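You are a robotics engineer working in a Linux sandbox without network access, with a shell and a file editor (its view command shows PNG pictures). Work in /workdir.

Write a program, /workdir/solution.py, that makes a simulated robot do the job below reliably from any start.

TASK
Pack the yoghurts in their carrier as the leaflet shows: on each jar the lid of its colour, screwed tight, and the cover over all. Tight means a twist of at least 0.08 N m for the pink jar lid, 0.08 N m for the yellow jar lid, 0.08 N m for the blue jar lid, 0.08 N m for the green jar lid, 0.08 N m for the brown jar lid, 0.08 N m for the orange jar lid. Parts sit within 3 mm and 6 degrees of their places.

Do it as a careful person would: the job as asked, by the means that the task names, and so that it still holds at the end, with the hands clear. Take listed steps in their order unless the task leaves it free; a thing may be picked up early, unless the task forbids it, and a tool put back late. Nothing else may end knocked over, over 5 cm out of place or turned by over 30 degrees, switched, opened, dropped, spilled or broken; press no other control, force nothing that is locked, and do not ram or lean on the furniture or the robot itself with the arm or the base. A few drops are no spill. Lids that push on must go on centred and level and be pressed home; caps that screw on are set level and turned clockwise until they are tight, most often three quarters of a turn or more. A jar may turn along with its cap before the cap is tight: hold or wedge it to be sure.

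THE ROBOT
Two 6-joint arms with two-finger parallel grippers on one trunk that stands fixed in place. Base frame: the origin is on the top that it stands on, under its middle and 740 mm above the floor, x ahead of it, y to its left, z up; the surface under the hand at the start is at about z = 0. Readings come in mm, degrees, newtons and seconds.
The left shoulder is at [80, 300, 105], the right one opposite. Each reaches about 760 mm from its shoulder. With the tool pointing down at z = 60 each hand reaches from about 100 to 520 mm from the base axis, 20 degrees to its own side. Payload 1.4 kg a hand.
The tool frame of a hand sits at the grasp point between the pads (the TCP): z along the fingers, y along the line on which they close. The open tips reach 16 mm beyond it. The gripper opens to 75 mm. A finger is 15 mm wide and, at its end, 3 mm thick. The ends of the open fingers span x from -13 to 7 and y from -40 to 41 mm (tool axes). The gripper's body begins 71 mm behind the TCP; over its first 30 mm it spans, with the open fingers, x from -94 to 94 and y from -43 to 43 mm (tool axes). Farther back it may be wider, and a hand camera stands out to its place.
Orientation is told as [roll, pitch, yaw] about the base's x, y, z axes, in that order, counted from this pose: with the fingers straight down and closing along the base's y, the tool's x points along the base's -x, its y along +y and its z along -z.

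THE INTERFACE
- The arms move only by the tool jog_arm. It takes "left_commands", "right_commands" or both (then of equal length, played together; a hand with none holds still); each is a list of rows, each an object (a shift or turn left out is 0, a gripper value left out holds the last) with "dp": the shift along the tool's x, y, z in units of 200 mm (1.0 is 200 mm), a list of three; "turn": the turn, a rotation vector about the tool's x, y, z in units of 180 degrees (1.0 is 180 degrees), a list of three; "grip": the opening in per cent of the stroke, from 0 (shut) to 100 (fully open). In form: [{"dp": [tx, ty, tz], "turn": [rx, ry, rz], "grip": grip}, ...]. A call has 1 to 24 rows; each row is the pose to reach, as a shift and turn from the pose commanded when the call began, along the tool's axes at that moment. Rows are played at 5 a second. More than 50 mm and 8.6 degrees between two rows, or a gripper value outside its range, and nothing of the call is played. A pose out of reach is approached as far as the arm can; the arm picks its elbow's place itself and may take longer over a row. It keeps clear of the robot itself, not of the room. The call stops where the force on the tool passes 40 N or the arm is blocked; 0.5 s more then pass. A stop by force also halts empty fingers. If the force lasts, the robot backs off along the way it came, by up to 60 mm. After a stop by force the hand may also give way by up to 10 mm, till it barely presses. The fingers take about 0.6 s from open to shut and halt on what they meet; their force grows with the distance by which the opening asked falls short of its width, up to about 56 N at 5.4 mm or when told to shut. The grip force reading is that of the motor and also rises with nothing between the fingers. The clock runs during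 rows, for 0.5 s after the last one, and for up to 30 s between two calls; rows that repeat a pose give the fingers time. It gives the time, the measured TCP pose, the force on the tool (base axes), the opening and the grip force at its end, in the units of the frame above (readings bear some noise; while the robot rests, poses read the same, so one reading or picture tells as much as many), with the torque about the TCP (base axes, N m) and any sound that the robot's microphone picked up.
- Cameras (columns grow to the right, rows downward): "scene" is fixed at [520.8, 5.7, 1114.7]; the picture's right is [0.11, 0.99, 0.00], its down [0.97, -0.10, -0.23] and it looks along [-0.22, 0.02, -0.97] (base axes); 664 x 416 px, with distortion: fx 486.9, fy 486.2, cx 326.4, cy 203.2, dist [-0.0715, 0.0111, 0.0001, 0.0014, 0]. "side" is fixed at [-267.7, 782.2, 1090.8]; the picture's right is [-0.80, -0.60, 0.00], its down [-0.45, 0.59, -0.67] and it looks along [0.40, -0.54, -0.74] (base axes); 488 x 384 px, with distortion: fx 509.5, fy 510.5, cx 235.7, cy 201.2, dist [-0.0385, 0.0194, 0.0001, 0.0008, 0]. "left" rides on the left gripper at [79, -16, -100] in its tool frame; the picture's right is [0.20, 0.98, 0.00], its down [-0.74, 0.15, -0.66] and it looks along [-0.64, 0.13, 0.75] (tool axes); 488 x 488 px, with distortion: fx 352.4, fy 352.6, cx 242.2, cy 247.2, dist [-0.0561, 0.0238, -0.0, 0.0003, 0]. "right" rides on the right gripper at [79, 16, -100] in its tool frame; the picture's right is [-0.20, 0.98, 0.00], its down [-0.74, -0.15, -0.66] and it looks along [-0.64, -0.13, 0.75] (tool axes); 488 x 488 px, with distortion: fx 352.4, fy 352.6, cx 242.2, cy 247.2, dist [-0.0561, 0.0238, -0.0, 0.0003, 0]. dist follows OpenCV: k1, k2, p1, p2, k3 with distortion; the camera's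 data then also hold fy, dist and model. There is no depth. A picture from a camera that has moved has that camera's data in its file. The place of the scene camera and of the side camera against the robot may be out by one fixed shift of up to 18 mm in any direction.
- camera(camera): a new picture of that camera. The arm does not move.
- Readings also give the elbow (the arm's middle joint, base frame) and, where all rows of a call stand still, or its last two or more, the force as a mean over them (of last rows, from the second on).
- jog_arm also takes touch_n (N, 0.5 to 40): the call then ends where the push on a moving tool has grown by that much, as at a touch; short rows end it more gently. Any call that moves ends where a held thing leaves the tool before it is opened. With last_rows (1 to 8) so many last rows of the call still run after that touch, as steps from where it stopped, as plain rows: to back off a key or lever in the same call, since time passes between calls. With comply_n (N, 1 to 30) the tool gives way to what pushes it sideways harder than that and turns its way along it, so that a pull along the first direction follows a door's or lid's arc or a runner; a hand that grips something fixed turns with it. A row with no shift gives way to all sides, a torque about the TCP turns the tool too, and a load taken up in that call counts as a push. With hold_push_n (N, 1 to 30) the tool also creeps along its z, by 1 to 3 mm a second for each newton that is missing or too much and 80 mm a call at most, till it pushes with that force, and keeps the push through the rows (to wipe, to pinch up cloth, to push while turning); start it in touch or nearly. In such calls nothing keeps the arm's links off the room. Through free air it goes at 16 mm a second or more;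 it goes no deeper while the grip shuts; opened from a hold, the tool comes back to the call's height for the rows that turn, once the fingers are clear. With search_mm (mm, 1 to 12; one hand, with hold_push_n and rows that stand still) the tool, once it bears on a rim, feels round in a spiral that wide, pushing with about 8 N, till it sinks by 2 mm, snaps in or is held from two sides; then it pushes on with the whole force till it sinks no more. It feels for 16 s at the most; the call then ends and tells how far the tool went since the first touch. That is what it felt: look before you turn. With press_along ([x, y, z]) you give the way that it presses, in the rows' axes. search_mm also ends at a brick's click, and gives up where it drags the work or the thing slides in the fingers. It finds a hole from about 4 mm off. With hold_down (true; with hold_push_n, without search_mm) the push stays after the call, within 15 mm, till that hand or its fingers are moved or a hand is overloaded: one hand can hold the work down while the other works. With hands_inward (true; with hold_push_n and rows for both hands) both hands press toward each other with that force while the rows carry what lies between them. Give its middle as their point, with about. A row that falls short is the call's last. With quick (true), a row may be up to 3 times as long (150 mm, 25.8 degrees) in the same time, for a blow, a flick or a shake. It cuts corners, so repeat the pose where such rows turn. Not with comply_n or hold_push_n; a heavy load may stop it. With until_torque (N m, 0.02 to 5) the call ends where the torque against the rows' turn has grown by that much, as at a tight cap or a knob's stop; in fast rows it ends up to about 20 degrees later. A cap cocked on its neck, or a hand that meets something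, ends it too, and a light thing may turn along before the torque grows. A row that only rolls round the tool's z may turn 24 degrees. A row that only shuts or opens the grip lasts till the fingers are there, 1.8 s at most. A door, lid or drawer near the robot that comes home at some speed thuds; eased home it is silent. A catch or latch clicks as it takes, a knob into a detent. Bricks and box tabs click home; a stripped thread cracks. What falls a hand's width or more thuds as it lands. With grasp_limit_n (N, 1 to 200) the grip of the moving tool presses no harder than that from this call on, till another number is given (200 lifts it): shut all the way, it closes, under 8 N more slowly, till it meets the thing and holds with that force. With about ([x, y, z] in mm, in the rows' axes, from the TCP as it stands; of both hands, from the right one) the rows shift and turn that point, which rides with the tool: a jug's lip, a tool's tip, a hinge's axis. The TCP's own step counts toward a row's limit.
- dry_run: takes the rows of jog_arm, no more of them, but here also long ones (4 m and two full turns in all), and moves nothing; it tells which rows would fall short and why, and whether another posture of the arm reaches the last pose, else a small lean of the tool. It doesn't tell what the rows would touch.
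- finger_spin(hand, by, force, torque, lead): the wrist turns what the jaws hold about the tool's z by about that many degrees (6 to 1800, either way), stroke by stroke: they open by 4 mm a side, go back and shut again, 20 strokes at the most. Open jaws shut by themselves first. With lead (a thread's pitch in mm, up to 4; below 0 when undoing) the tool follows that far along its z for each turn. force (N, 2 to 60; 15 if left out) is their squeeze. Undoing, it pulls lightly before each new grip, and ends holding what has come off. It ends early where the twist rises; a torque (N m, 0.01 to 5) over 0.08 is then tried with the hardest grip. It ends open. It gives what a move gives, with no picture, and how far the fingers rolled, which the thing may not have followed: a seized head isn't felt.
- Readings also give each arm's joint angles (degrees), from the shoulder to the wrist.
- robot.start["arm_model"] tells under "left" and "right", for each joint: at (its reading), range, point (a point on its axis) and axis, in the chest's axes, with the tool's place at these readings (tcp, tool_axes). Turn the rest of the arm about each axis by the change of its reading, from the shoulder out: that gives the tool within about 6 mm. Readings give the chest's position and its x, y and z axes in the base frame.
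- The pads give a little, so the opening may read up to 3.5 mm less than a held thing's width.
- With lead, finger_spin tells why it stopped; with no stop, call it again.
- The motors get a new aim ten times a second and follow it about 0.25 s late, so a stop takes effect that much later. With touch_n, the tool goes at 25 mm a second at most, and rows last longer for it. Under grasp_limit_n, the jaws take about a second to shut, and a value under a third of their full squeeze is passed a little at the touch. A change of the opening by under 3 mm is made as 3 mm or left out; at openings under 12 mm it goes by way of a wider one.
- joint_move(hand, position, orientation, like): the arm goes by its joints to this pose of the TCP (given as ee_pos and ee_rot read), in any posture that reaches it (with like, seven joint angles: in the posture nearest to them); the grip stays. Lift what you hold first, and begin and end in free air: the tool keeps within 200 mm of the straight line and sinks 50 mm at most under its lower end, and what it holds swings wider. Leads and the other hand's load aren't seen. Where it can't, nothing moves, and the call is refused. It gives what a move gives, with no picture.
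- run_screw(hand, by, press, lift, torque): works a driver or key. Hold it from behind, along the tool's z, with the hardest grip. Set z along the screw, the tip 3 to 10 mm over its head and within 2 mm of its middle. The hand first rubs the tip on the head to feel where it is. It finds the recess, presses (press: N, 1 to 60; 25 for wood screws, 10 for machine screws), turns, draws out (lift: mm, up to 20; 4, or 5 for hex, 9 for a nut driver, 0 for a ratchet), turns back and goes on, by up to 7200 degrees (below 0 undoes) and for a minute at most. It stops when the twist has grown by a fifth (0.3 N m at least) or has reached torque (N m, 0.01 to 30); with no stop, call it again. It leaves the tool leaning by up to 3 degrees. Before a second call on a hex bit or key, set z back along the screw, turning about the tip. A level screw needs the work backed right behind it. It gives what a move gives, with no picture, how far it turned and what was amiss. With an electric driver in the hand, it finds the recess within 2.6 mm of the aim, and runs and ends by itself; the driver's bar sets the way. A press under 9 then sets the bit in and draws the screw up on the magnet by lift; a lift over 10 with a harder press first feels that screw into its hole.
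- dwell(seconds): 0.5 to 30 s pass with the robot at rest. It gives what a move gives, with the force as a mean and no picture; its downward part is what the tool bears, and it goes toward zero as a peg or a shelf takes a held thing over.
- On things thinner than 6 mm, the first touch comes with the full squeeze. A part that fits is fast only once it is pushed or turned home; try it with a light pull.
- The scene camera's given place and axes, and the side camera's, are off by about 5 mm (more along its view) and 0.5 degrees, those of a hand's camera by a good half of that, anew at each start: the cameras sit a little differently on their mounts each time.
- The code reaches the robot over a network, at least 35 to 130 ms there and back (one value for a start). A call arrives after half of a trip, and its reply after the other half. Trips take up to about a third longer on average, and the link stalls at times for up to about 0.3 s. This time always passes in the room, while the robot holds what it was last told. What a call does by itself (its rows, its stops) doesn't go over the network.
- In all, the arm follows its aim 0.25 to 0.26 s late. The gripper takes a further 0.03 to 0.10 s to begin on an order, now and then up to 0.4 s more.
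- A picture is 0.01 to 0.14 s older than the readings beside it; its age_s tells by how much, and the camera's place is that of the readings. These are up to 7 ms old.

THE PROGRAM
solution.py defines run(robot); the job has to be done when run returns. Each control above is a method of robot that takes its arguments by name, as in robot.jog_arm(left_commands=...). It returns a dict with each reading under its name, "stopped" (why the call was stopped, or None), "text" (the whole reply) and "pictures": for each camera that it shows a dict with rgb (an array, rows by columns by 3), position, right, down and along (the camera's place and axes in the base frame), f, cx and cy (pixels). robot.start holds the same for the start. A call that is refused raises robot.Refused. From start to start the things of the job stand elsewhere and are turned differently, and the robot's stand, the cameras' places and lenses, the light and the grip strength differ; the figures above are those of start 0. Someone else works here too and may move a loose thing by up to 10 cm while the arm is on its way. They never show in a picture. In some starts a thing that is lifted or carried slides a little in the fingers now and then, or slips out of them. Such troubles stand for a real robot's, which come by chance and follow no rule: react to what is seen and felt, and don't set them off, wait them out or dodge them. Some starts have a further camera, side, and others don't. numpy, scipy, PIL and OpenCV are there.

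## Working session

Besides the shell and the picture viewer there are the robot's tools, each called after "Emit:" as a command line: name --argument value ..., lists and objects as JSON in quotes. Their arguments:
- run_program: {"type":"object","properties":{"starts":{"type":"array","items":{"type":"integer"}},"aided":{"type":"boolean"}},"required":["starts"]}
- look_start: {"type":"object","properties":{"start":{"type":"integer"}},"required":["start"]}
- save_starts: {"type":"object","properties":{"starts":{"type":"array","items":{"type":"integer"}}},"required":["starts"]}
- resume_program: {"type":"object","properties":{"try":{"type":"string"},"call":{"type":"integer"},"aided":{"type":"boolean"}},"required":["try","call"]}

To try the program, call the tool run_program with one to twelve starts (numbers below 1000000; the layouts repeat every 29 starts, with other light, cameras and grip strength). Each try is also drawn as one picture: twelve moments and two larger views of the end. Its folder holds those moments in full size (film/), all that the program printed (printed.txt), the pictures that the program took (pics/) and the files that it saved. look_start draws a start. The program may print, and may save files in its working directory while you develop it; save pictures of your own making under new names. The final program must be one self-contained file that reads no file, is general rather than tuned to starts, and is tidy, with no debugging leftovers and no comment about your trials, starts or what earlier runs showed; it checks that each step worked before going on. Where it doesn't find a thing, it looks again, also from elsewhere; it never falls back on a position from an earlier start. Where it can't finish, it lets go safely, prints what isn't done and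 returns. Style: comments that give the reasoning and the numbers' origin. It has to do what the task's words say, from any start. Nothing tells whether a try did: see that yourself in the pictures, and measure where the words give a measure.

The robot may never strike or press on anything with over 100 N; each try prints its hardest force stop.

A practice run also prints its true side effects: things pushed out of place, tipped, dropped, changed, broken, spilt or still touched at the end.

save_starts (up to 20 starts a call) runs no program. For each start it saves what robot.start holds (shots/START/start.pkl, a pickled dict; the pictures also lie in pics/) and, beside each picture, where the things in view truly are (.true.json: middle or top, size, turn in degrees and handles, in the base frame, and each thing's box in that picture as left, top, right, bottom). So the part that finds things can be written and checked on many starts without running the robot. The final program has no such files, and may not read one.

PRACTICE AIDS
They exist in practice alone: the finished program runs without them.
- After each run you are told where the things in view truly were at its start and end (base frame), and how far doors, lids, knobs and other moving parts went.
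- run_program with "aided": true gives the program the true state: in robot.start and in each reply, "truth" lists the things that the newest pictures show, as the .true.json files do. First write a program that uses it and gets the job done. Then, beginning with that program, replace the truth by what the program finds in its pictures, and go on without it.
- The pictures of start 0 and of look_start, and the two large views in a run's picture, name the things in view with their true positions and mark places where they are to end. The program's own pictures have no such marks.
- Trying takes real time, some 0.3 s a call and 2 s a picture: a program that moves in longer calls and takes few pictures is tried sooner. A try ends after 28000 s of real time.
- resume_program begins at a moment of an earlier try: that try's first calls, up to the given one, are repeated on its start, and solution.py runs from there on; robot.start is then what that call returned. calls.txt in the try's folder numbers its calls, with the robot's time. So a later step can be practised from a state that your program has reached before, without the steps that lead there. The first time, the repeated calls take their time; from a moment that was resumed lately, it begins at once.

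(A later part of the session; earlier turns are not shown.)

```bash
cd /workdir; cat src/40_view.py src/45_carrier.py src/50_pots.py
```

```text
# ---------------------------------------------------------------- pictures

def told_eye(side):
    """The told pose of a hand camera in the tool frame (x right, y down, z along its view)."""
    return twist((78.6, -16.2, -99., -34.33, -27.98, 74.72) if side > 0 else (78.6, 16.3, -99.4, -29.49, -36.2, 96.87))


def sample(image, pixels):
    flat = np.clip(pixels.reshape(-1, 2), -1, 4000).astype(np.float32)
    count = len(flat)
    flat = np.resize(flat, (count // 1000 + 1, 1000, 2))        # remap takes no very long rows
    values = cv2.remap(image, flat, None, cv2.INTER_LINEAR, borderMode=cv2.BORDER_REPLICATE)
    return values.reshape((-1,) + image.shape[2:])[:count].reshape(pixels.shape[:-1] + image.shape[2:])


# Measured tints. Each spreads along a line, from its glossy to its shaded look.
TINTS = {'pink': ((.45, .22), (.68, .3)), 'yellow': ((.06, -.6), (.2, -1.5)), 'blue': ((-.16, .42), (-.47, .7)),
         'green': ((-.4, -.5), (-.7, -.72)), 'brown': ((.3, -.13), (.44, -.38)), 'orange': ((.42, -.55), (.66, -1.15)),
         'sheen': ((.33, -.17), (.45, -.5)), 'grey to wood': ((-.15, .18), (.21, -.3)),
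         'berry yoghurts': ((-.01, .28), (.19, .08)), 'green and yellow yoghurt': ((-.05, -.23), (.06, -.3)),
         'chocolate yoghurt': ((.15, -.1), (.24, -.22))}


def off_line(tints, start, end):
    x, y, (dx, dy) = tints[..., 0] - start[0], tints[..., 1] - start[1], (end[0] - start[0], end[1] - start[1])
    along = np.clip((x * dx + y * dy) / (dx * dx + dy * dy), 0, 1)
    return np.hypot(x - along * dx, y - along * dy)


class View:
    """One picture of a hand camera."""

    def __init__(self, arm, picture, blockers=()):
        self.arm, self.opening = arm, arm.width
        self.blockers = list(blockers)          # prisms round the parts of the robot that hide things from it
        self.rgb = picture['rgb']
        self.focal = np.array([picture['f'], picture.get('fy', picture['f'])])
        self.centre = np.array([picture['cx'], picture['cy']])
        self.distortion = np.asarray(picture.get('dist', np.zeros(5)), float)
        told = pose(np.c_[picture['right'], picture['down'], picture['along']], picture['position'])
        self.q_read = inverse(arm.told_base, told @ inv(told_eye(arm.side)))
        self.update()

    def update(self):
        """Works out what depends on the arm's calibration."""
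        self.eye = twist(self.arm.mount) @ told_eye(self.arm.side)
        self.tool = self.arm.forward(self.q_read + self.arm.offsets)
        self.at = self.tool @ self.eye
        self.maps = {}

    def pixels(self, points):
        """Where points given in the camera's frame show in the picture."""
        xy = points[..., :2] / np.maximum(points[..., 2:], 1)
        x, y = xy[..., 0], xy[..., 1]
        k1, k2, p1, p2 = self.distortion[:4]
        r2 = np.minimum(x * x + y * y, 2)       # beyond the picture's corners the polynomial means nothing
        k = 1 + k1 * r2 + k2 * r2 * r2
        bent = np.stack([x * k + 2 * p1 * x * y + p2 * (r2 + 2 * x * x),
                         y * k + p1 * (r2 + 2 * y * y) + 2 * p2 * x * y], -1)
        return np.where(points[..., 2:] > 1, bent * self.focal + self.centre, -1000.)

    def project(self, points):
        return self.pixels((points - self.at[:3, 3]) @ self.at[:3, :3])

    def rays(self, pixels):
        K = np.array([[self.focal[0], 0, self.centre[0]], [0, self.focal[1], self.centre[1]], [0, 0, 1]])
        xy = cv2.undistortPoints(np.reshape(pixels, (-1, 1, 2)).astype(float), K, self.distortion)[:, 0]
        return np.c_[xy, np.ones(len(xy))] @ self.at[:3, :3].T

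    def on_level(self, pixels, z):
        """The points at height z that show at these pixels."""
        rays = self.rays(pixels)
        return self.at[:3, 3] + rays * ((z - self.at[2, 3]) / np.minimum(rays[:, 2], -1e-3))[:, None]

    def cached(self, key, make):
        if key not in self.maps:
            self.maps[key] = make()
        return self.maps[key]

    def hand_mask(self):
        """1 where the picture shows the room, 0 on the fingers, their rail and the picture's rim."""
        mask = np.zeros(self.rgb.shape[:2], np.uint8)
        mask[2:-2, 2:-2] = 1
        parts = [np.array([(x, sign * (self.opening / 2 + y), z) for z, least, thickness in pair
                           for x in (least, FINGER_EDGE) for y in (0, thickness)])
                 for sign in (-1, 1) for pair in zip(FINGER[:-1], FINGER[1:])]
        parts.append(np.array(combinations((-94, 9), (-62, 62), (-70, -100))).T)
        for corners in parts:
            seen = self.pixels(carry(inv(self.eye), corners))
            hull = cv2.convexHull(np.round(seen).astype(np.int32))
            cv2.fillConvexPoly(mask, hull, 0)
            cv2.polylines(mask, [hull], True, 0, 5 if self.arm.mount.any() else 24)
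        return mask.astype(np.float32)

    @property
    def free(self):
        return self.cached('free', self.hand_mask)

    @property
    def smooth(self):
        return self.cached('smooth', lambda: cv2.GaussianBlur(self.rgb.astype(np.float32), (0, 0), .7))

    @property
    def lightness(self):
        """High on white things only, whatever the exposure: the log of the weakest colour."""
        return self.cached('lightness', lambda: np.log(self.smooth.min(2) + 20))

    @property
    def tint(self):
        """The logs of red and of blue over green: zero on white, and much the same in light and shade."""
        def make():
            logs = np.log(self.smooth + 4) - self.arm.white
            return (logs[..., ::2] - logs[..., 1:2]).astype(np.float32)
        return self.cached('tint', make)

    @property
    def blueness(self):
        return self.cached('blueness', lambda: self.tint[..., 1] - self.tint[..., 0])

    def colour(self, name):
        """1 where the picture has the colour of this lid and label, falling to 0 toward any other known tint."""
        def make():
            away = {key: off_line(self.tint, *ends) for key, ends in TINTS.items()}
            # Orange under a sheen has the tint of brown, but brown is darker than most of a picture.
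            bright = np.log((self.smooth[..., 0] + 4) / np.percentile(self.smooth[::4, ::4, 0] + 4, 75))
            away['brown'] += .6 * np.maximum(bright + .2, 0)
            away['orange'] = np.minimum(away['orange'], away.pop('sheen') + .6 * np.maximum(-bright, 0))
            first, second = np.sort(list(away.values()), 0)[:2]
            maps = {}
            for key in POCKETS:
                other = np.where(away[key] > first, first, second)
                maps[key] = np.clip(1.8 * other / (other + away[key] + .01) - .45, 0, 1).astype(np.float32)
            return maps
        return self.cached('colours', make)[name]


def sweet_poses(arm, target, distances):
    """Tool poses from which the camera sees the target in the part of its picture that the fingers leave free."""
    target = np.asarray(target, float)
    outward = target - arm.base
    bearing, slant, spin, distance = combinations(np.arange(-180, 180, 20), (0, 12, 24, 36, 48, 60),
                                                  np.arange(-180, 180, 30), distances)
    ray = rot(2, np.degrees(np.arctan2(outward[1], outward[0])) + bearing) @ rot(1, -slant)
    R = ray @ rot(2, spin) @ DOWN @ rot(1, 21)  # that part lies 21 degrees off the tool's z
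    camera = target + distance[:, None] * ray[..., 2]
    return pose(R, camera - R @ told_eye(arm.side)[:3, 3])


# ---------------------------------------------------------------- fitting a shape's edges to pictures

class Edges:
    """Points on edges of a shape, in its own frame, with each edge's direction and a way toward the side on which
    the image is high. A step of less than `least` in the image counts as no edge.

    With `sharp`, any change of colour in the picture counts as a step as long as the image is high beside it."""

    def __init__(self, points, along, inward, image, least, weight=1., sharp=False):
        self.points, self.along, self.inward = points, along, inward
        self.image, self.least, self.weight, self.sharp = image, least, weight, sharp


def hidden(view, points, prisms):
    """Which points lie behind one of the prisms."""
    way = view.at[:3, 3] - points
    probes = points[:, None] + unit(way)[:, None] * np.minimum(np.arange(4, 170, 6), norm(way)[:, None])[..., None]
    result = np.zeros(len(points), bool)
    low, high = probes.min((0, 1), initial=1e9), probes.max((0, 1), initial=-1e9)
    for prism in [*prisms, *view.blockers]:
        bounds = prism.bounds()
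        if (bounds[0] < high).all() and (bounds[1] > low).all():
            result |= (prism.distance(probes) < 1.5).any(1)
    return result


def seek_edges(view, at, edges, reach, prisms):
    """Looks across each edge for the steepest step within reach (pixels).

    Gives the points that can be seen, the pixels of their steps, the normals there, and which have a step."""
    points = carry(at, edges.points)
    pixels = view.project(points)
    along = unit(view.project(points + edges.along @ at[:3, :3].T) - pixels)
    normals = along[:, ::-1] * [1, -1]
    inward = view.project(points + edges.inward @ at[:3, :3].T) - pixels
    normals *= np.where((inward * normals).sum(1) < 0, -1, 1)[:, None]
    pitch = max(.5, reach / 8)
    offsets = np.arange(-round(reach / pitch) - 3, round(reach / pitch) + 4) * pitch
    across = pixels[:, None] + offsets[:, None] * normals[:, None]
    free = sample(view.free, across) > .99
    seen = free[:, abs(offsets) < 2.1].all(1) & ~hidden(view, points, prisms)
    profile = sample(edges.image, across)
    steps = profile[:, 4:] - profile[:, :-4]
    if edges.sharp:
        rgb = sample(view.smooth, across)
        inner = sample(edges.image, across[:, 4:] + normals[:, None])
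        steps = inner * norm(rgb[:, 4:] - rgb[:, :-4]) / (rgb.mean((1, 2)) + 20)[:, None]
    steps *= free[:, 4:] & free[:, :-4]
    offsets = offsets[2:-2]
    k = 1 + (steps * (1 - .4 * (offsets / reach) ** 2))[:, 1:-1].argmax(1)          # prefer the nearer of two steps
    before, peak, after = (steps[np.arange(len(k)), k + d] for d in (-1, 0, 1))
    offset = offsets[k] + pitch * np.clip(.5 * (before - after) / np.minimum(before - 2 * peak + after, -1e-6), -1, 1)
    return edges.points[seen], (pixels + offset[:, None] * normals)[seen], normals[seen], (peak > edges.least)[seen]


NUDGES = np.array([twist(x) for x in np.r_[np.zeros((1, 6)), .1 * np.eye(6)]])


def snap(at, views, outline, reaches, prior=None, prisms=()):
    """Moves a pose until the shape's edges lie on steps in the views, searching ever less far (reaches, in mm).

    outline(at, view) lists the shape's Edges; prior(poses) gives further residuals, in standard deviations. The
    last view is trusted; calibration leaves each of the others about 2 mm off against it.
    Returns the pose, and for each view how many edge points lie on a step and how many can be seen."""
    shifts = np.zeros((len(views), 3))
    stiffness = np.r_[[.004] * 6, [1 / 2 ** 2] * (shifts.size - 3), [1e6] * 3]
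    for reach in reaches:
        found = []
        for k, view in enumerate(views):
            own = at @ shift(*shifts[k])
            far = max(reach * view.focal[0] / max(norm(at[:3, 3] - view.at[:3, 3]), 60), 2)         # in pixels
            found += [(k, far, edges.weight, *seek_edges(view, own, edges, far, prisms))
                      for edges in outline(own, view) if len(edges.points)]
        for _ in range(3):
            near = at @ NUDGES
            parts = [] if prior is None else [(len(views) - 1, prior(near))]
            for k, far, weight, points, steps, normals, good in found:
                pixels = views[k].project(carry(near, points[good] + shifts[k]))
                miss = ((pixels - steps[good]) * normals[good]).sum(-1)
                # Errors along an edge are alike, so a point is trusted to 1.5 pixels only; far ones are outliers.
                parts.append((k, miss * weight / 1.5 / np.sqrt(1 + (miss[0] / (.25 * far)) ** 2)))
            curvature, gradient = np.diag(stiffness), stiffness * np.r_[np.zeros(6), shifts.ravel()]
            for k, rows in parts:
                slopes = np.zeros((len(stiffness), rows.shape[1]))
                slopes[:6] = (rows[1:] - rows[0]) / .1
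                slopes[6 + 3 * k:9 + 3 * k] = slopes[:3]
                curvature += slopes @ slopes.T
                gradient += slopes @ rows[0]
            step = -np.linalg.solve(curvature, gradient)
            at, shifts = at @ twist(step[:6]), shifts + step[6:].reshape(-1, 3)
    support = np.zeros((len(views), 2))
    for k, far, weight, points, steps, normals, good in found:
        miss = ((views[k].project(carry(at, points + shifts[k])) - steps) * normals).sum(-1)
        support[k] += weight * np.array([(good & (abs(miss) < .6 * far)).sum(), len(points)])
    return at, support


def rectangle(half_x, half_y, z, spacing, middle=(0, 0)):
    """Points along a level rectangle's sides, with the outward normals there."""
    points, normals = [], []
    for normal in np.array([(1, 0), (-1, 0), (0, 1), (0, -1)]):
        half = abs(normal[::-1]) @ (half_x, half_y)
        for t in np.linspace(5 - half, half - 5, max(int(2 * half / spacing), 2)):
            points.append((*(middle + normal * (half_x, half_y) + t * abs(normal[::-1])), z))
            normals.append((*normal, 0.))
    return np.array(points), np.array(normals)


UP = np.array([0., 0., 1.])


# ---------------------------------------------------------------- the carrier, and calibration on it
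# Measured in pictures: a 224 x 152 top with six square pockets, on a base that is 6 mm wider all round.

POCKET_HALF, POCKET_FLOOR, LEDGE = 26.1, -12., 10.
CARRIER_TOP = np.array([112., 76., 18.])
# The leaflet's "from above" picture: pink, yellow, blue in the far row, green, brown, orange in the near one.
POCKETS = {'pink': (-76, 40), 'yellow': (0, 40), 'blue': (76, 40),
           'green': (-76, -40), 'brown': (0, -40), 'orange': (76, -40)}
POCKET_RIMS = [np.concatenate(part) for part in
               zip(*(rectangle(POCKET_HALF, POCKET_HALF, CARRIER_TOP[2], 8, middle) for middle in POCKETS.values()))]
TOP_RIM = rectangle(*CARRIER_TOP, 12)
CARRIER_Z = 2 * BOARD_HALF[2] + CARRIER_HALF[2]


def facing(at, view, points, normals):
    """The cosine between each normal and the way to the camera."""
    return (unit(carry(inv(at), view.at[None, :3, 3]) - points) * normals).sum(-1)


def carrier_outline(at, view):
    points, normals = POCKET_RIMS
    edges = [Edges(points, np.cross(normals, UP), normals, view.lightness, .035)]
    points, normals = TOP_RIM
    edges.append(Edges(points, np.cross(normals, UP), -normals, view.lightness, .035))
    return edges


def carrier_guesses(view, count):
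    """Poses at which the picture, flattened onto the level of the carrier's top, looks most like that top."""
    cell, half = 5., 28
    x, y = np.meshgrid(np.arange(40, 760, cell), np.arange(-520, 520, cell), indexing='ij')
< truncated lines 293-362 >
...e.

    A sighting is a view with the carrier's pose in its camera's frame. All must put the carrier at one place, or at
    two if it was moved in between."""
    noise = np.array([.5, .5, .5, .15, .15, .15])
    seen = np.array([at for _, at in sightings])
    rough = np.array([view.at for view, _ in sightings]) @ seen
    halves = np.round((heading(rough) - heading(rough[-1])) / 180)      # the carrier looks the same both ways round
    seen, rough = seen @ turn(2, 180 * halves), rough @ turn(2, 180 * halves)
    q_read = np.array([view.q_read for view, _ in sightings])
    owner = np.array([arms.index(view.arm) for view, _ in sightings])

    def solve(first_after):
        def places(z):
            return np.array([shift(*rough[k, :2, 3], CARRIER_Z) @ turn(2, heading(rough[k])) @
                             twist(part * [30, 30, .6, .4, .4, 5]) for k, part in ((0, z[30:36]), (-1, z[36:]))])

        def residuals(z):
            miss = inv(places(z))[(np.arange(len(seen)) >= first_after).astype(int)]
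            for k, arm in enumerate(arms):
                offsets, mount, base = errors_of(arm, z[15 * k:15 * k + 15])
                own = owner == k
                miss[own] = (miss[own] @ forward(base, q_read[own] + offsets) @ twist(mount) @
                             told_eye(arm.side) @ seen[own])
            turns = Rotation.from_matrix(miss[:, :3, :3]).as_rotvec(degrees=True)
            return np.r_[(np.c_[miss[:, :3, 3], turns] / noise).ravel(), z]

        rough_fit = least_squares(residuals, np.zeros(42), loss='soft_l1', f_scale=3, max_nfev=15)
        fit = least_squares(residuals, rough_fit.x, loss='cauchy', f_scale=3, max_nfev=15)
        return fit.cost + (15 if first_after else 0), fit.x, places(fit.x)[1]

    best = solve(0)
    if best[0] > 15 + 5 * len(seen):            # noise alone costs about 3 a view
        best = min([best] + [solve(k) for k in range(1, len(seen))], key=lambda fit: fit[0])
    for k, arm in enumerate(arms):
        arm.offsets, arm.mount, arm.base = errors_of(arm, best[1][15 * k:15 * k + 15])
        if k in owner:
            arm.white = white_of([sighting for sighting in sightings if sighting[0].arm is arm])
    return best[2]


# ---------------------------------------------------------------- seeing lids and jars
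# A lid is seen by its colour. The glass of a jar hardly shows, so a jar is seen by its label band. Both are a loop
# round their z axis, the lid's closed by two faces.

BAND_Z = 5.                                     # the band's middle lies this far above the jar's


class Loop:
    def __init__(self, half, corner, half_height, closed):
        self.half_height = half_height
        flat, arc = 2 * (half - corner), np.pi / 2 * corner
        quarter, gone = combinations(range(4), (np.arange(14) + .5) / 14 * (flat + arc))
        self.normals = rot(2, 90 * quarter + np.degrees(np.maximum(gone - flat, 0) / corner))[..., 0]
        sides = rot(2, 90 * quarter)
        self.ring = flat / 2 * sides[..., 0] + (np.minimum(gone, flat) - flat / 2)[:, None] * sides[..., 1]
        self.ring += corner * self.normals
        # The skin: points, and their normals made as long as the area that each stands for. The rows miss the text.
        area = (flat + arc) / 7 * half_height / 2
        skin = [(self.ring[k % 2::2] + z * half_height * UP, area * self.normals[k % 2::2])
                for k, z in enumerate((-.8, -.4, .4, .8))]
        for end in (UP, -UP) if closed else ():
            skin.append((half * sunflower(50) + half_height * end, np.tile(np.pi * half ** 2 / 50 * end, (50, 1))))
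        self.points, self.areas = (np.concatenate(part) for part in zip(*skin))

    def overlap(self, poses, view, colour):
        """For each pose the area (mm2) that would show in the view, and how much of that has the colour."""
        way = unit(carry(inv(poses), view.at[None, :3, 3]) - self.points)
        pixels = view.project(carry(poses, self.points))
        shown = np.maximum((way * self.areas).sum(-1), 0) * sample(view.free, pixels)
        return shown.sum(-1), (shown * sample(view.colour(colour), pixels)).sum(-1)

    def rim(self, end, at, view, least):
        """The part of the upper (end 1) or lower rim where the side faces the camera."""
        ring = self.ring + end * self.half_height * UP
        keep = facing(at, view, ring, self.normals) > least
        return ring[keep], np.cross(self.normals[keep], UP), np.tile(-end * UP, (keep.sum(), 1))

    def flanks(self, at, view):
        """The two lines at which the side turns away from the camera."""
        side = facing(at, view, self.ring, self.normals)
        k = np.flatnonzero((side > 0) != (np.roll(side, 1) > 0))
        k = np.repeat(k - (abs(side[k - 1]) < abs(side[k])), 4)
        heights = np.resize([-.75, -.45, .45, .75], len(k)) * self.half_height
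        return self.ring[k] + np.outer(heights, UP), np.tile(UP, (len(k), 1)), -self.normals[k]


def sunflower(count):
    """Points spread evenly over the unit disc."""
    k = np.arange(count) + .5
    return rot(2, 137.5 * k)[..., 0] * np.sqrt(k / count)[:, None]


LID, BAND = Loop(24.25, 24.25, 7.9, True), Loop(25.3, 9.5, 10.55, False)      # as fitted to pictures
LOOPS = {'lid': LID, 'jar': BAND}


def loop_outline(kind, colour):
    def band(at, view):
        return [Edges(*part, view.colour(colour), .06, sharp=True)
                for part in (BAND.rim(1, at, view, .2), BAND.rim(-1, at, view, .2), BAND.flanks(at, view))]

    def lid(at, view):
        """The ribbed side mirrors what is round it, so it is the flat face that counts most."""
        end = np.sign(facing(at, view, np.zeros(3), UP))[0]
        face = LID.ring + end * LID.half_height * UP, np.cross(LID.normals, UP), -LID.normals
        return [Edges(*part, view.colour(colour), .06, weight, sharp=True)
                for part, weight in ((face, 1), (LID.rim(-end, at, view, .1), .5), (LID.flanks(at, view), .5))]

    return lid if kind == 'lid' else band


def colour_round(places, view, colour):
    """The area (mm2) of this colour that shows within 42 mm of each place, and the share of that disc in sight."""
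    way = unit(places - view.at[:3, 3])
    across = unit(np.cross(way, view.at[:3, 0]))
    disc = 42 * sunflower(160)
    pixels = view.project(places[:, None] + disc[:, :1] * across[:, None] + disc[:, 1:2] * np.cross(way, across)[:, None])
    free = sample(view.free, pixels)
    return np.pi * 42 ** 2 * (free * sample(view.colour(colour), pixels)).mean(1), free.mean(1)


def patches(view, colour):
    """The rays through the middles of the patches of a colour that are large enough for a lid or a band."""
    mask = cv2.morphologyEx((view.colour(colour) * view.free > .5).astype(np.uint8), cv2.MORPH_OPEN, np.ones((3, 3)))
    _, _, stats, middles = cv2.connectedComponentsWithStats(mask)
    if len(middles) < 2:
        return np.zeros((0, 3))
    distance = norm(view.on_level(middles[1:], 30) - view.at[:3, 3])
    large = (stats[1:, cv2.CC_STAT_AREA] * (distance / view.focal[0]) ** 2 > 130) & (distance < 650)
    return unit(view.rays(middles[1:]))[large]


def sharpness(view, places):
    return np.minimum(1, 300 / norm(places - view.at[:3, 3])) ** 2


def colour_places(views, colour, room, known):
    """Yields places on the table where the views show this colour, the most agreed on first.

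    Each patch is put at the height at which most other views have a patch too. That weeds out the leaflets'
    pictures. Patches in line with a yielded place, or with one of the known things (which may grow), are spent."""
    found = [(k, ray) for k, view in enumerate(views) for ray in patches(view, colour) if ray[2] < -.2]
    if not found:
        return
    owner, rays = (np.array(part) for part in zip(*found))
    eyes, z = np.array([views[k].at[:3, 3] for k in owner]), np.arange(10., 200, 10)
    places = eyes[:, None] + rays[:, None] * ((z - eyes[:, 2:]) / rays[:, 2:])[..., None]
    votes = np.tile(-abs(z - 35) / 400, (len(rays), 1))
    for k, view in enumerate(views):
        off_ray = norm(np.cross(places[:, :, None] - view.at[:3, 3], rays[owner == k])).min(-1, initial=1e3)
        hit = np.exp(-.5 * (off_ray / 14) ** 2)
        votes += sharpness(view, places[:, 3:4]) * (hit - .3 * (1 - hit) * sample(view.free, view.project(places)))
    places, votes = places[np.arange(len(rays)), votes.argmax(1)], votes.max(1)
    votes[~room.on_table(places) | (places[:, 2] > 115)] = 0
    for _ in range(5):
        for thing in known():
            votes[norm(np.cross(thing.at[:3, 3] - eyes, rays)) < 38] = 0
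        if votes.max() <= .1:
            return
        place = places[np.argmax(votes)]
        yield place
        votes[norm(np.cross(place - eyes, rays)) < 28] = 0


def agreement(kind, colour, at, views):
    """How well a loop at this pose and the colour near it cover each other, from 0 to 1, and the area (mm2) that
    this rests on."""
    both = either = 0
    for view in views:
        shown, coloured = LOOPS[kind].overlap(at, view, colour)
        weight = sharpness(view, at[:3, 3])
        both += 2 * weight * coloured
        either += weight * (shown + colour_round(at[None, :3, 3], view, colour)[0][0])
    return both / max(either, 1), either / 2


def search_loop(kind, colour, place, views):
    """The loop's pose near a place, by breeding poses: those that cover most colour and least else live on."""
    random = np.random.default_rng(0)

    def jiggled(poses, mm, degrees):
        turns = Rotation.from_rotvec(random.normal(0, degrees, (len(poses), 3)), degrees=True).as_matrix()
        return poses @ pose(turns, random.normal(0, mm, (len(poses), 3)))

    poses = np.r_[jiggled(np.tile(pose(p=place), (150, 1, 1)), 7, 10) @ turn(2, random.uniform(0, 90, 150)),
                  jiggled(np.tile(pose(p=place), (450 if kind == 'jar' else 50, 1, 1)), 7, 90)]
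    for size in 1, .8, .6, .5, .4, .3, .2, .15:
        gain = 0
        for view in views:
            shown, coloured = LOOPS[kind].overlap(poses, view, colour)
            nearer = norm(place - view.at[:3, 3]) / norm(poses[:, :3, 3] - view.at[:3, 3])
            gain += sharpness(view, place) * nearer ** 2 * (coloured - .5 * shown)
        best = poses[np.argsort(-gain)[:int(6 + 24 * size)]]
        poses = np.r_[best, jiggled(np.resize(best, (180, 4, 4)), 5 * size, 14 * size)]
    return best[0]


def best_views(views, place, colour, count=6):
    """The views that show a place best, the very best last."""
    worth = []
    for view in views:
        area, share = colour_round(place[None], view, colour)
        worth.append(share[0] ** 2 * np.clip(area[0] / 600, .2, 1) * (300 / norm(place - view.at[:3, 3])) ** 2)
    return [views[k] for k in np.argsort(worth)[-count:] if worth[k] > .03]


YOGHURT_TINTS = {'pink': (.18, .06), 'yellow': (.05, -.27), 'blue': (.04, .15),
                 'green': (-.04, -.23), 'brown': (.2, -.18), 'orange': (.17, -.25)}


def mouth_up(colour, band, views):
    """How much more the pictures look as if the jar's mouth lay along the band's +z than along its -z.

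    On one side of the band there is yoghurt. On the other there is the neck, whose glass makes things greener."""
    body = np.array(combinations((-18, -6, 6, 18), (-18, -6, 6, 18), (-20, -26, -32, -36))).T
    neck = 12 * sunflower(20) + 28 * UP
    evidence = 0
    for view, end in itertools.product(views, (1, -1)):
        pixels = view.project(carry(band, np.r_[body, neck] * end))
        counts = sample(view.free, pixels) * (1 - sample(view.colour(colour), pixels))
        tints = sample(view.tint, pixels)
        unlike = np.minimum(norm(tints - YOGHURT_TINTS[colour]), .2)
        unlike[len(body):] = np.clip(tints[len(body):].sum(1) / 2, -.15, .05)
        evidence -= end * np.average(unlike, weights=counts + 1e-6) * sharpness(view, band[:3, 3])
    return evidence / len(views)


def fit_lid(colour, guess, views, prisms=()):
    """An outline alone leaves a lid's tilt open, so the fit starts from several and the best supported one wins."""
    place = pose(p=guess[:3, 3])
    starts = [place, guess] + [place @ turn(2, way) @ turn(0, 22) for way in range(0, 360, 60)]
    fits = [snap(at, views, loop_outline('lid', colour), (4, 3, 2, 1, 1), prisms=prisms) for at in starts]
    at, support = max(fits, key=lambda fit: 2 * fit[1][:, 0].sum() - fit[1][:, 1].sum())
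    return (at if at[2, 2] > 0 else at @ turn(0, 180)), support


def fit_jar(colour, band, views, prisms=(), mouth=None):
    """The jar's pose from a guess at its band's. The mouth's way may be known; a jar on end has it upward."""
    band, support = snap(band, views, loop_outline('jar', colour), (4, 3, 2, 1, 1), prisms=prisms)
    if mouth is not None and abs(band[:3, 2] @ mouth) > .85:
        right_way = band[:3, 2] @ mouth
    else:
        right_way = band[2, 2] if abs(band[2, 2]) > .4 else mouth_up(colour, band, views)
    return band @ turn(0, 0 if right_way > 0 else 180) @ shift(z=-BAND_Z), support


def loop_pose(thing, at):
    return at @ shift(z=BAND_Z) if thing.kind == 'jar' else at


def merit(thing, at, support, views):
    """From 0 to 1; true fits reach 0.4 to 0.9, and a lid's shape on a jar or a jar's on a lid mostly under 0.3."""
    cover, area = agreement(thing.kind, thing.colour, loop_pose(thing, at), views)
    on_steps, seen = support.sum(0)
    return cover * on_steps / (seen + 15) * area / (area + 150) * (-5 < at[2, 3] < 140)


def find_pot(thing, place, views):
    """The merit and the pose of a lid or jar near a place."""
    chosen = best_views(views, place, thing.colour)
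    guess = search_loop(thing.kind, thing.colour, place, chosen) if chosen else None
    if guess is None or agreement(thing.kind, thing.colour, guess, chosen)[0] < .45:
        return 0, None
    chosen = best_views(views, guess[:3, 3], thing.colour)
    at, support = (fit_lid if thing.kind == 'lid' else fit_jar)(thing.colour, guess, chosen)
    return merit(thing, at, support, chosen), at


def outline_of(thing):
    """The outline of a lid, a jar or the cover, in the thing's own frame."""
    if thing.kind == 'cover':
        return cover_outline
    return lambda at, view: moved_edges(loop_outline(thing.kind, thing.colour), at, loop_pose(thing, pose()), view)


def moved_edges(outline, at, within, view):
    """The edges of a shape that sits within another one."""
    parts = outline(at @ within, view)
    for edges in parts:
        edges.points = carry(within, edges.points)
        edges.along, edges.inward = edges.along @ within[:3, :3].T, edges.inward @ within[:3, :3].T
    return parts


def refit(thing, at, views, prior=None, prisms=(), reaches=(6, 4, 3, 2, 1, 1)):
    """Refines a pose that is nearly right. Also gives the share of the outline that the last view bears out."""
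    at, support = snap(at, views, outline_of(thing), reaches, prior, prisms)
    return at, support[-1, 0] / (support[-1, 1] + 6)
```

```bash
cd /workdir; cat src/60_plan.py src/70_look.py
```

```text
# ---------------------------------------------------------------- choosing grasps and regrasps

STANDOFF = 55.                                  # a hand comes and goes along its fingers, from and to this far back
LID_TIGHT, LID_LOOSE = 32.5, 37.                # the height of a lid's middle over its jar's, as measured
JAR_SEAT = POCKET_FLOOR + JAR_HALF[2]
REGRASP = 2.                                    # what setting a thing down and taking it anew costs


def by_the_tips(pitch, depth):
    """Tool poses, pitched about the closing line, that have the origin between the pads and the tips' lowest
    corner so far below it."""
    angle = np.radians(pitch)
    return turn(1, pitch) @ pose(DOWN) @ shift(-1.5, 0, (depth - 5.5 * abs(np.sin(angle))) / np.cos(angle) - 16)


class Grasps:
    """The ways to hold a kind of thing: tool poses in its frame, each of which may be turned by its period."""

    def __init__(self, poses, costs, opening, force):
        self.poses, self.costs, self.opening, self.force = poses, costs, opening, force


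def jar_grasps():
    """By two flat sides, at any pitch. High up the fingers clear the carrier; near the middle the weight twists
    least. The camera should see the band from the side."""
    pitch, height = combinations(np.arange(-135, 136, 15), (16, 4))
    poses = shift(z=height) @ turn(1, pitch) @ pose(DOWN)
    sideways = abs(unit(carry(poses, np.array([[79., 0, -100]]))[:, 0] - BAND_Z * UP)[:, 0])
    costs = 1.5 * crowding(sideways, .55) + np.sin(np.radians(pitch)) ** 2 * (.6 + height / 50)
    return Grasps(poses, costs, 68., 30.)


def lid_grasps():
    pitch = np.arange(-60, 41, 10)
    return Grasps(by_the_tips(pitch, 5.5), (pitch / 45) ** 2, 66., 15.)


def cover_grasps():
    """Across the bar or along it, pitched no more than leaves the camera and the fingers over the cover's top."""
    pitch, yaw = combinations(np.arange(-42, 31, 6), (0, 90))
    return Grasps(COVER_BAR.at @ turn(2, yaw) @ by_the_tips(pitch, 7.5), (pitch / 45) ** 2 + yaw / 200, 75., 30.)


GRASPS = {'jar': jar_grasps(), 'lid': lid_grasps(), 'cover': cover_grasps()}


def seat_of(thing):
    """Where a thing belongs, in the carrier's frame."""
    if thing.kind == 'cover':
        return shift(z=LEDGE + COVER_HALF[2])
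    return shift(*POCKETS[thing.colour], JAR_SEAT + (LID_TIGHT if thing.kind == 'lid' else 0))


def variants(thing, places, grasps):
    """Tool poses by place, grasp and turn of the thing."""
    turns = turn(2, np.arange(0, 360, PERIODS[thing.kind]))
    return places[:, None, None] @ (turns @ grasps[:, None])


# How high over its seat each kind is lined up: a centimetre over the carrier, the jar's mouth or the lids.
HOVER = {'jar': 41., 'lid': 22., 'cover': 66.}
BACKING_OUT = (0, 0), (0, 25), (0, STANDOFF)


def way_costs(room, arm, thing, tools, stations, opening):
    """How awkward each tool pose is, with the stations (so far up, so far back) on the way to it; inf if it won't do."""
    flat = tools.reshape(-1, 4, 4)
    costs, alive = np.zeros(len(flat)), np.flatnonzero(flat[:, 2, 2] < -.45)
    for up, back in stations:
        q = arm.solve(shift(z=up) @ flat[alive] @ shift(z=-back))
        gap = room.clearance(arm, q, opening, ignore=[thing], grasping=True)
        costs[alive] = np.maximum(costs[alive], 3 * crowding(gap, 14) + 1.5 * crowding(arm.slack(q), 9))
        alive = alive[gap > 1.5]
    result = np.full(len(flat), np.inf)
    result[alive] = costs[alive]
    return result.reshape(tools.shape[:-2])


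def stroke_steps(costs):
    """For each turn of a lid's grasp, by how many further steps it can be turned clockwise."""
    ahead = np.array([np.roll(costs, k, -1) < 2 for k in range(1, 13)])
    return np.cumprod(ahead, 0).sum(0)


def seat_costs(room, arm, thing, seat, grasps):
    """Costs by grasp and turn of packing a thing. A lid must be turned by a sixth at least before it is let go."""
    tools = variants(thing, seat[None], grasps)[0]
    hover = HOVER[thing.kind]
    costs = way_costs(room, arm, thing, tools, (*BACKING_OUT, (hover / 2, 0), (hover + 4, 0)),
                      62. if thing.kind == 'jar' else GRASPS[thing.kind].opening)
    if thing.kind == 'lid':
        steps = stroke_steps(way_costs(room, arm, thing, tools, BACKING_OUT, GRASPS['lid'].opening))
        costs += np.where(steps >= 4, 2 * crowding(steps, 10), np.inf)
    return costs


def free_places(room, thing):
    """Poses in which the thing could rest on the board or the table, at a number of well spread spots."""
    spots = np.array(combinations(np.arange(115., 520, 25), np.arange(-380., 381, 25), [0.])).T
    spots[:, 2], to_rim = room.floor_under(spots)
    others = room.fixtures() + [prism for arm in room.arms for prism in arm.pedestal()]
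    others += [prism for other in room.things if other is not thing and other.at is not None for prism in other.prisms()]
    radius = {'jar': 46, 'lid': 26, 'cover': 75}[thing.kind]
    space = np.min([prism.distance(spots + 8 * UP) for prism in others], 0) - radius
    good = (space > 15) & (to_rim > radius) & ((spots[:, 2] > 0) | (thing.kind != 'cover'))
    spots, worth, chosen = spots[good], np.minimum(space[good], 70), []
    while len(chosen) < 22 and worth.max(initial=0) > 0:
        chosen.append(spots[np.argmax(worth)])
        worth[norm(spots - chosen[-1]) < 55] = 0
    if thing.kind == 'jar':
        rests = np.r_[shift(z=JAR_HALF[2]) @ turn(2, np.arange(0, 90, 18)),
                      shift(z=JAR_HALF[0]) @ turn(2, np.arange(0, 360, 24)) @ turn(1, 90)]
    else:
        rests = shift(z=[LID_HALF]) if thing.kind == 'lid' else shift(z=COVER_HALF[2]) @ turn(2, np.arange(0, 180, 15))
    places = (pose(p=np.reshape(chosen, (-1, 1, 3))) @ rests).reshape(-1, 4, 4)
    return places[gaps(place_balls(places, BALLS[thing.kind]), others).min(1, initial=AMPLE) > 12]


class Plan:
    """The cheapest way for a thing to its seat, by up to two stops on the table. A jar that lies or leans has to be
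    stood up in steps, and what one arm can take only the other may be able to pack.

    Without a seat, the thing only has to get away from a place. After a setback, chance shuffles the costs."""

    def __init__(self, room, thing, seat, setbacks=0, away_from=None):
        self.room, self.thing, self.seat, self.away_from = room, thing, seat, away_from
        self.grasps = GRASPS[thing.kind]
        self.random, self.doubt = np.random.default_rng(setbacks), min(.6 * setbacks, 3)
        self.places = self.values = self.by_stop = None
        self.direct = np.full((len(room.arms), len(self.grasps.poses)), np.inf)
        if seat is not None:
            self.direct = np.array([seat_costs(room, arm, thing, seat, self.grasps.poses).min(-1) for arm in room.arms])

    def costs(self, arm, places, grasps):
        return way_costs(self.room, arm, self.thing, variants(self.thing, places, grasps), BACKING_OUT,
                         self.grasps.opening)

    def shuffled(self, costs):
        return costs + self.doubt * self.random.random(costs.shape)

    def weigh_stops(self):
        """What remains to be paid after each possible stop, and for each arm and grasp by way of the best one."""
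        if self.places is None:
            self.places = free_places(self.room, self.thing)
            costs = np.array([self.costs(arm, self.places, self.grasps.poses).min(-1) for arm in self.room.arms])
            onward = self.direct
            for _ in range(2):
                self.values = (costs + (onward + self.grasps.costs)[:, None]).min((0, 2)) + REGRASP
                if self.seat is None:
                    self.values = np.where(norm(self.places[:, :3, 3] - self.away_from) > 170, 0, np.inf)
                self.by_stop = (costs + self.values[:, None]).min(1, initial=np.inf)
                onward = np.minimum(self.direct, self.by_stop)

    def pick(self):
        """The arm and its grasp, or None."""
        here = np.array([self.costs(arm, self.thing.at[None], self.grasps.poses)[0] for arm in self.room.arms])
        here = here + self.grasps.costs[:, None]
        total = here + self.direct[..., None]
        if total.min() > here.min() + REGRASP + .5:
            self.weigh_stops()
            total = here + np.minimum(self.direct, self.by_stop)[..., None]
        if np.isinf(total.min()):
            return None
        k, grasp, turned = np.unravel_index(np.argmin(self.shuffled(total)), total.shape)
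        return self.room.arms[k], variants(self.thing, pose()[None], self.grasps.poses)[0, grasp, turned]

    def place(self, arm, may_pack=True):
        """Whether the held thing goes to its seat, and the pose that it is to get; None if there is no place."""
        grasp, options = inv(arm.grip)[None], []
        if may_pack and self.seat is not None:
            costs = self.shuffled(seat_costs(self.room, arm, self.thing, self.seat, grasp)[0])
            options.append((costs.min(), True, self.seat @ turn(2, PERIODS[self.thing.kind] * np.argmin(costs))))
        if not options or options[0][0] > REGRASP + .5 + self.doubt:
            self.weigh_stops()
            # A stop that leads nowhere still beats keeping the thing in the hand.
            costs = self.shuffled(self.costs(arm, self.places, grasp)[:, 0] + np.minimum(self.values, 50)[:, None])
            if costs.size:
                stop, turned = np.unravel_index(np.argmin(costs), costs.shape)
                options.append((costs.min(), False, self.places[stop] @ turn(2, PERIODS[self.thing.kind] * turned)))
        cost, packs, at = min(options, key=lambda option: option[0], default=(np.inf, False, None))
        return (packs, at) if np.isfinite(cost) else None


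# ---------------------------------------------------------------- moving about and looking

class Observer:
    """Moves the arms through free air and keeps the room up to date with what their cameras see."""

    def __init__(self, robot):
        self.link, self.room = Link(robot), Room()
        self.arms = self.room.arms = [Arm(self.link, 'left'), Arm(self.link, 'right')]
        self.carrier, self.cover = Thing('carrier'), Thing('cover')
        self.jars = {colour: Thing('jar', colour) for colour in POCKETS}
        self.lids = {colour: Thing('lid', colour) for colour in POCKETS}
        self.room.things = [self.carrier, self.cover, *self.jars.values(), *self.lids.values()]
        self.lens = {}                          # for each arm a view that stands for any taken with open fingers
        self.sightings = []

    def free_arms(self):
        return [arm for arm in self.arms if not arm.held]

    def shoot(self, arm):
        picture = self.link.call('camera', camera=arm.name)['pictures'][arm.name]
        blockers = [prism for other in self.arms for prism in (other.trunk(other.q) if other is arm else other.prisms(other.q))]
        view = View(arm, picture, blockers)
        self.notice(view)
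        return view

    def travel(self, arm, q, opening=None):
        """Takes an arm to these joint angles, after the other one has made way."""
        for other in self.arms:
            if other is not arm:
                self.park(other)
        self.move(arm, q, opening)

    def move(self, arm, q, opening=None):
        if np.isnan(q).any():
            raise Trouble(f'a pose is out of the {arm.name} arm\'s reach')
        path = route(self.room, arm, arm.clamp(q), max(arm.width, opening or 0))
        if path is None:
            raise Trouble(f'the {arm.name} arm has no free way')
        arm.follow(path[1:], 30. if arm.held else 40., opening)
        arm.find_aim()

    def park(self, arm):
        if abs(arm.q - arm.q_idle).max() > 6:
            self.move(arm, PARKED)

    def viewpoints(self, arm, targets, distances):
        """Joint angles from which the arm can safely look at one of the targets, with a cost for each."""
        q = arm.solve(np.concatenate([sweet_poses(arm, target, distances) for target in targets]))
        q = q[arm.slack(q) > 1]
        q = q[altitude(arm, q) > SAFE_HEIGHT]
        gap = self.room.clearance(arm, q, FULL_OPENING)
        return q[gap > 14], (crowding(gap, AMPLE) + .3 * crowding(arm.slack(q), 8))[gap > 14]

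    def in_sight(self, arm, q, points, ignore=()):
        """For each row of joint angles and each point: whether it would show, and the way from it to the camera."""
        lens = self.lens[arm]
        tool, shoulder, elbow = skeleton(arm.base, q)[:3]
        camera = tool @ lens.eye
        roomy = lens.cached('roomy', lambda: cv2.erode(lens.free, np.ones((21, 21))))
        shows = sample(roomy, lens.pixels(carry(inv(camera), points))) > .5
        way = camera[:, None, :3, 3] - points
        row, point = np.nonzero(shows)
        steps = np.minimum([20, 40, 65, 95, 130, 170, 220, 280], norm(way[row, point])[:, None])
        probes = points[point, None] + unit(way[row, point])[:, None] * steps[..., None]
        offset, upper = probes - shoulder[row, None], unit(elbow - shoulder)[row, None]
        along = np.clip((offset * upper).sum(-1, keepdims=True), 0, UPPER_ARM)
        balls = np.concatenate([probes, np.zeros(probes.shape[:-1] + (1,))], -1)
        clear = gaps(balls, self.room.obstacles(arm, ignore) + arm.pedestal()) > 6
        shows[row, point] = (clear & (norm(offset - along * upper) > 55)).all(1)
        return shows, way

    def look_from(self, arm, q, cost):
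        """A view from the cheapest of these joint angles that the arm can get to."""
        for k in np.argsort(cost)[:4]:
            try:
                self.travel(arm, q[k], FULL_OPENING)
            except Trouble as trouble:
                print(trouble)
                continue
            return self.shoot(arm)
        return None

    def wake(self):
        """The hands start just over the things, so they first rise."""
        for arm in self.arms:
            self.lens[arm] = self.shoot(arm)
            arm.follow([arm.q + [0, -14, 0, 0, 0, 0]], opening=FULL_OPENING)
            arm.find_aim()

    def note_carrier(self, view, search=True):
        at = see_carrier(view, self.carrier.at, search=search) if view else None
        if at is not None:
            self.sightings.append((view, inv(view.at) @ at))
            self.carrier.at = at
        return at is not None

    def recalibrate(self, views=()):
        self.carrier.at = calibrate(self.arms, self.sightings)
        for view in (*self.lens.values(), *views):
            view.update()

    def find_carrier(self, arm):
        for x, y in (360, 30), (470, 60), (340, -130), (340, 190), (240, 20), (480, -150), (480, 220):
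            q, cost = self.viewpoints(arm, [(x, y, 48)], (320, 380))
            slant = angle_between(arm.forward(q)[:, :3, 3] - (x, y, 48), UP)
            if self.note_carrier(self.look_from(arm, q, cost + (slant / 25) ** 2 + (norm(q - arm.q) / 150) ** 2)):
                return True
        return False

    def calibrate_on_carrier(self):
        """Views of the carrier with the wrist turned every way tell the joints' offsets from the camera's."""
        views = []
        for arm in self.arms:
            if self.carrier.at is None and not self.find_carrier(arm):
                continue
            for lean, roll, distance, slant in ((0, 0, 300, 36), (0, 85, 230, 24), (35, 30, 220, 45),
                                                (0, 0, 220, 60), (-35, -30, 220, 45), (0, -85, 230, 24)):
                top = carry(self.carrier.at, CARRIER_TOP * UP[None])
                q, cost = self.viewpoints(arm, top, (200, 230, 260, 300, 360))
                way = (arm.forward(q) @ told_eye(arm.side))[:, :3, 3] - top
                cost += (((q[:, 4] - lean) / 14) ** 2 + ((q[:, 5] - roll) / 30) ** 2 +
                         ((norm(way) - distance) / 60) ** 2 + ((angle_between(way, UP) - slant) / 20) ** 2)
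                views.append(self.look_from(arm, q, cost))
                if not self.note_carrier(views[-1]):
                    self.find_carrier(arm)
        if len(self.sightings) < 4:
            raise Trouble('the carrier was not found')
        views = [view for view in views if view]
        self.recalibrate(views)
        return views

    def sweep(self, cells, looks=1.6, earlier=()):
        """Takes a few views in which each of the cells shows about so many times, and yields them one by one."""
        def worth(arm, q):
            shows, way = self.in_sight(arm, q, cells)
            slant = np.interp(angle_between(way, UP), (10, 28, 48, 68), (.4, 1, 1, 0))      # bands show from the side
            return shows * np.minimum(1, 340 / norm(way)) ** 2 * slant

        need = np.full(len(cells), looks)
        for view in earlier:
            need -= .5 * worth(view.arm, (view.q_read + view.arm.offsets)[None])[0]
        random, pool = np.random.default_rng(len(self.sightings) + int(self.link.readings['time'])), []
        for arm in self.free_arms():
            own = cells[norm((cells - arm.base)[:, :2]) < 620]
            if len(own):
                targets = own[random.permutation(len(own))[:40]]
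                q, cost = self.viewpoints(arm, targets, (220, 290, 350, 410))
                picked = random.permutation(len(q))[:900]
                pool += zip([arm] * len(picked), q[picked], 1 / (1 + .3 * cost[picked]), worth(arm, q[picked]))
        chosen = []
        while pool and len(chosen) < 20:
            need = np.maximum(need, 0)
            gains = [share * (np.minimum(seen, need) * need).sum() for _, _, share, seen in pool]
            if max(gains) < min(2.5, .1 * len(cells)):
                break
            chosen.append(pool.pop(int(np.argmax(gains))))
            need -= chosen[-1][3]
        for arm in sorted(self.arms, key=lambda a: -abs(a.q - PARKED).max()):
            todo = [q for owner, q, _, _ in chosen if owner is arm]
            while todo:
                q = todo.pop(int(np.argmin([norm(q - arm.q) for q in todo])))
                view = self.look_from(arm, q[None], [0])
                if view:
                    yield view

    def table_cells(self):
        x, y = combinations(np.arange(90, 601, 42.5), np.arange(-420, 461, 40))
        return np.c_[x, y, np.full(len(x), 25.)]
```

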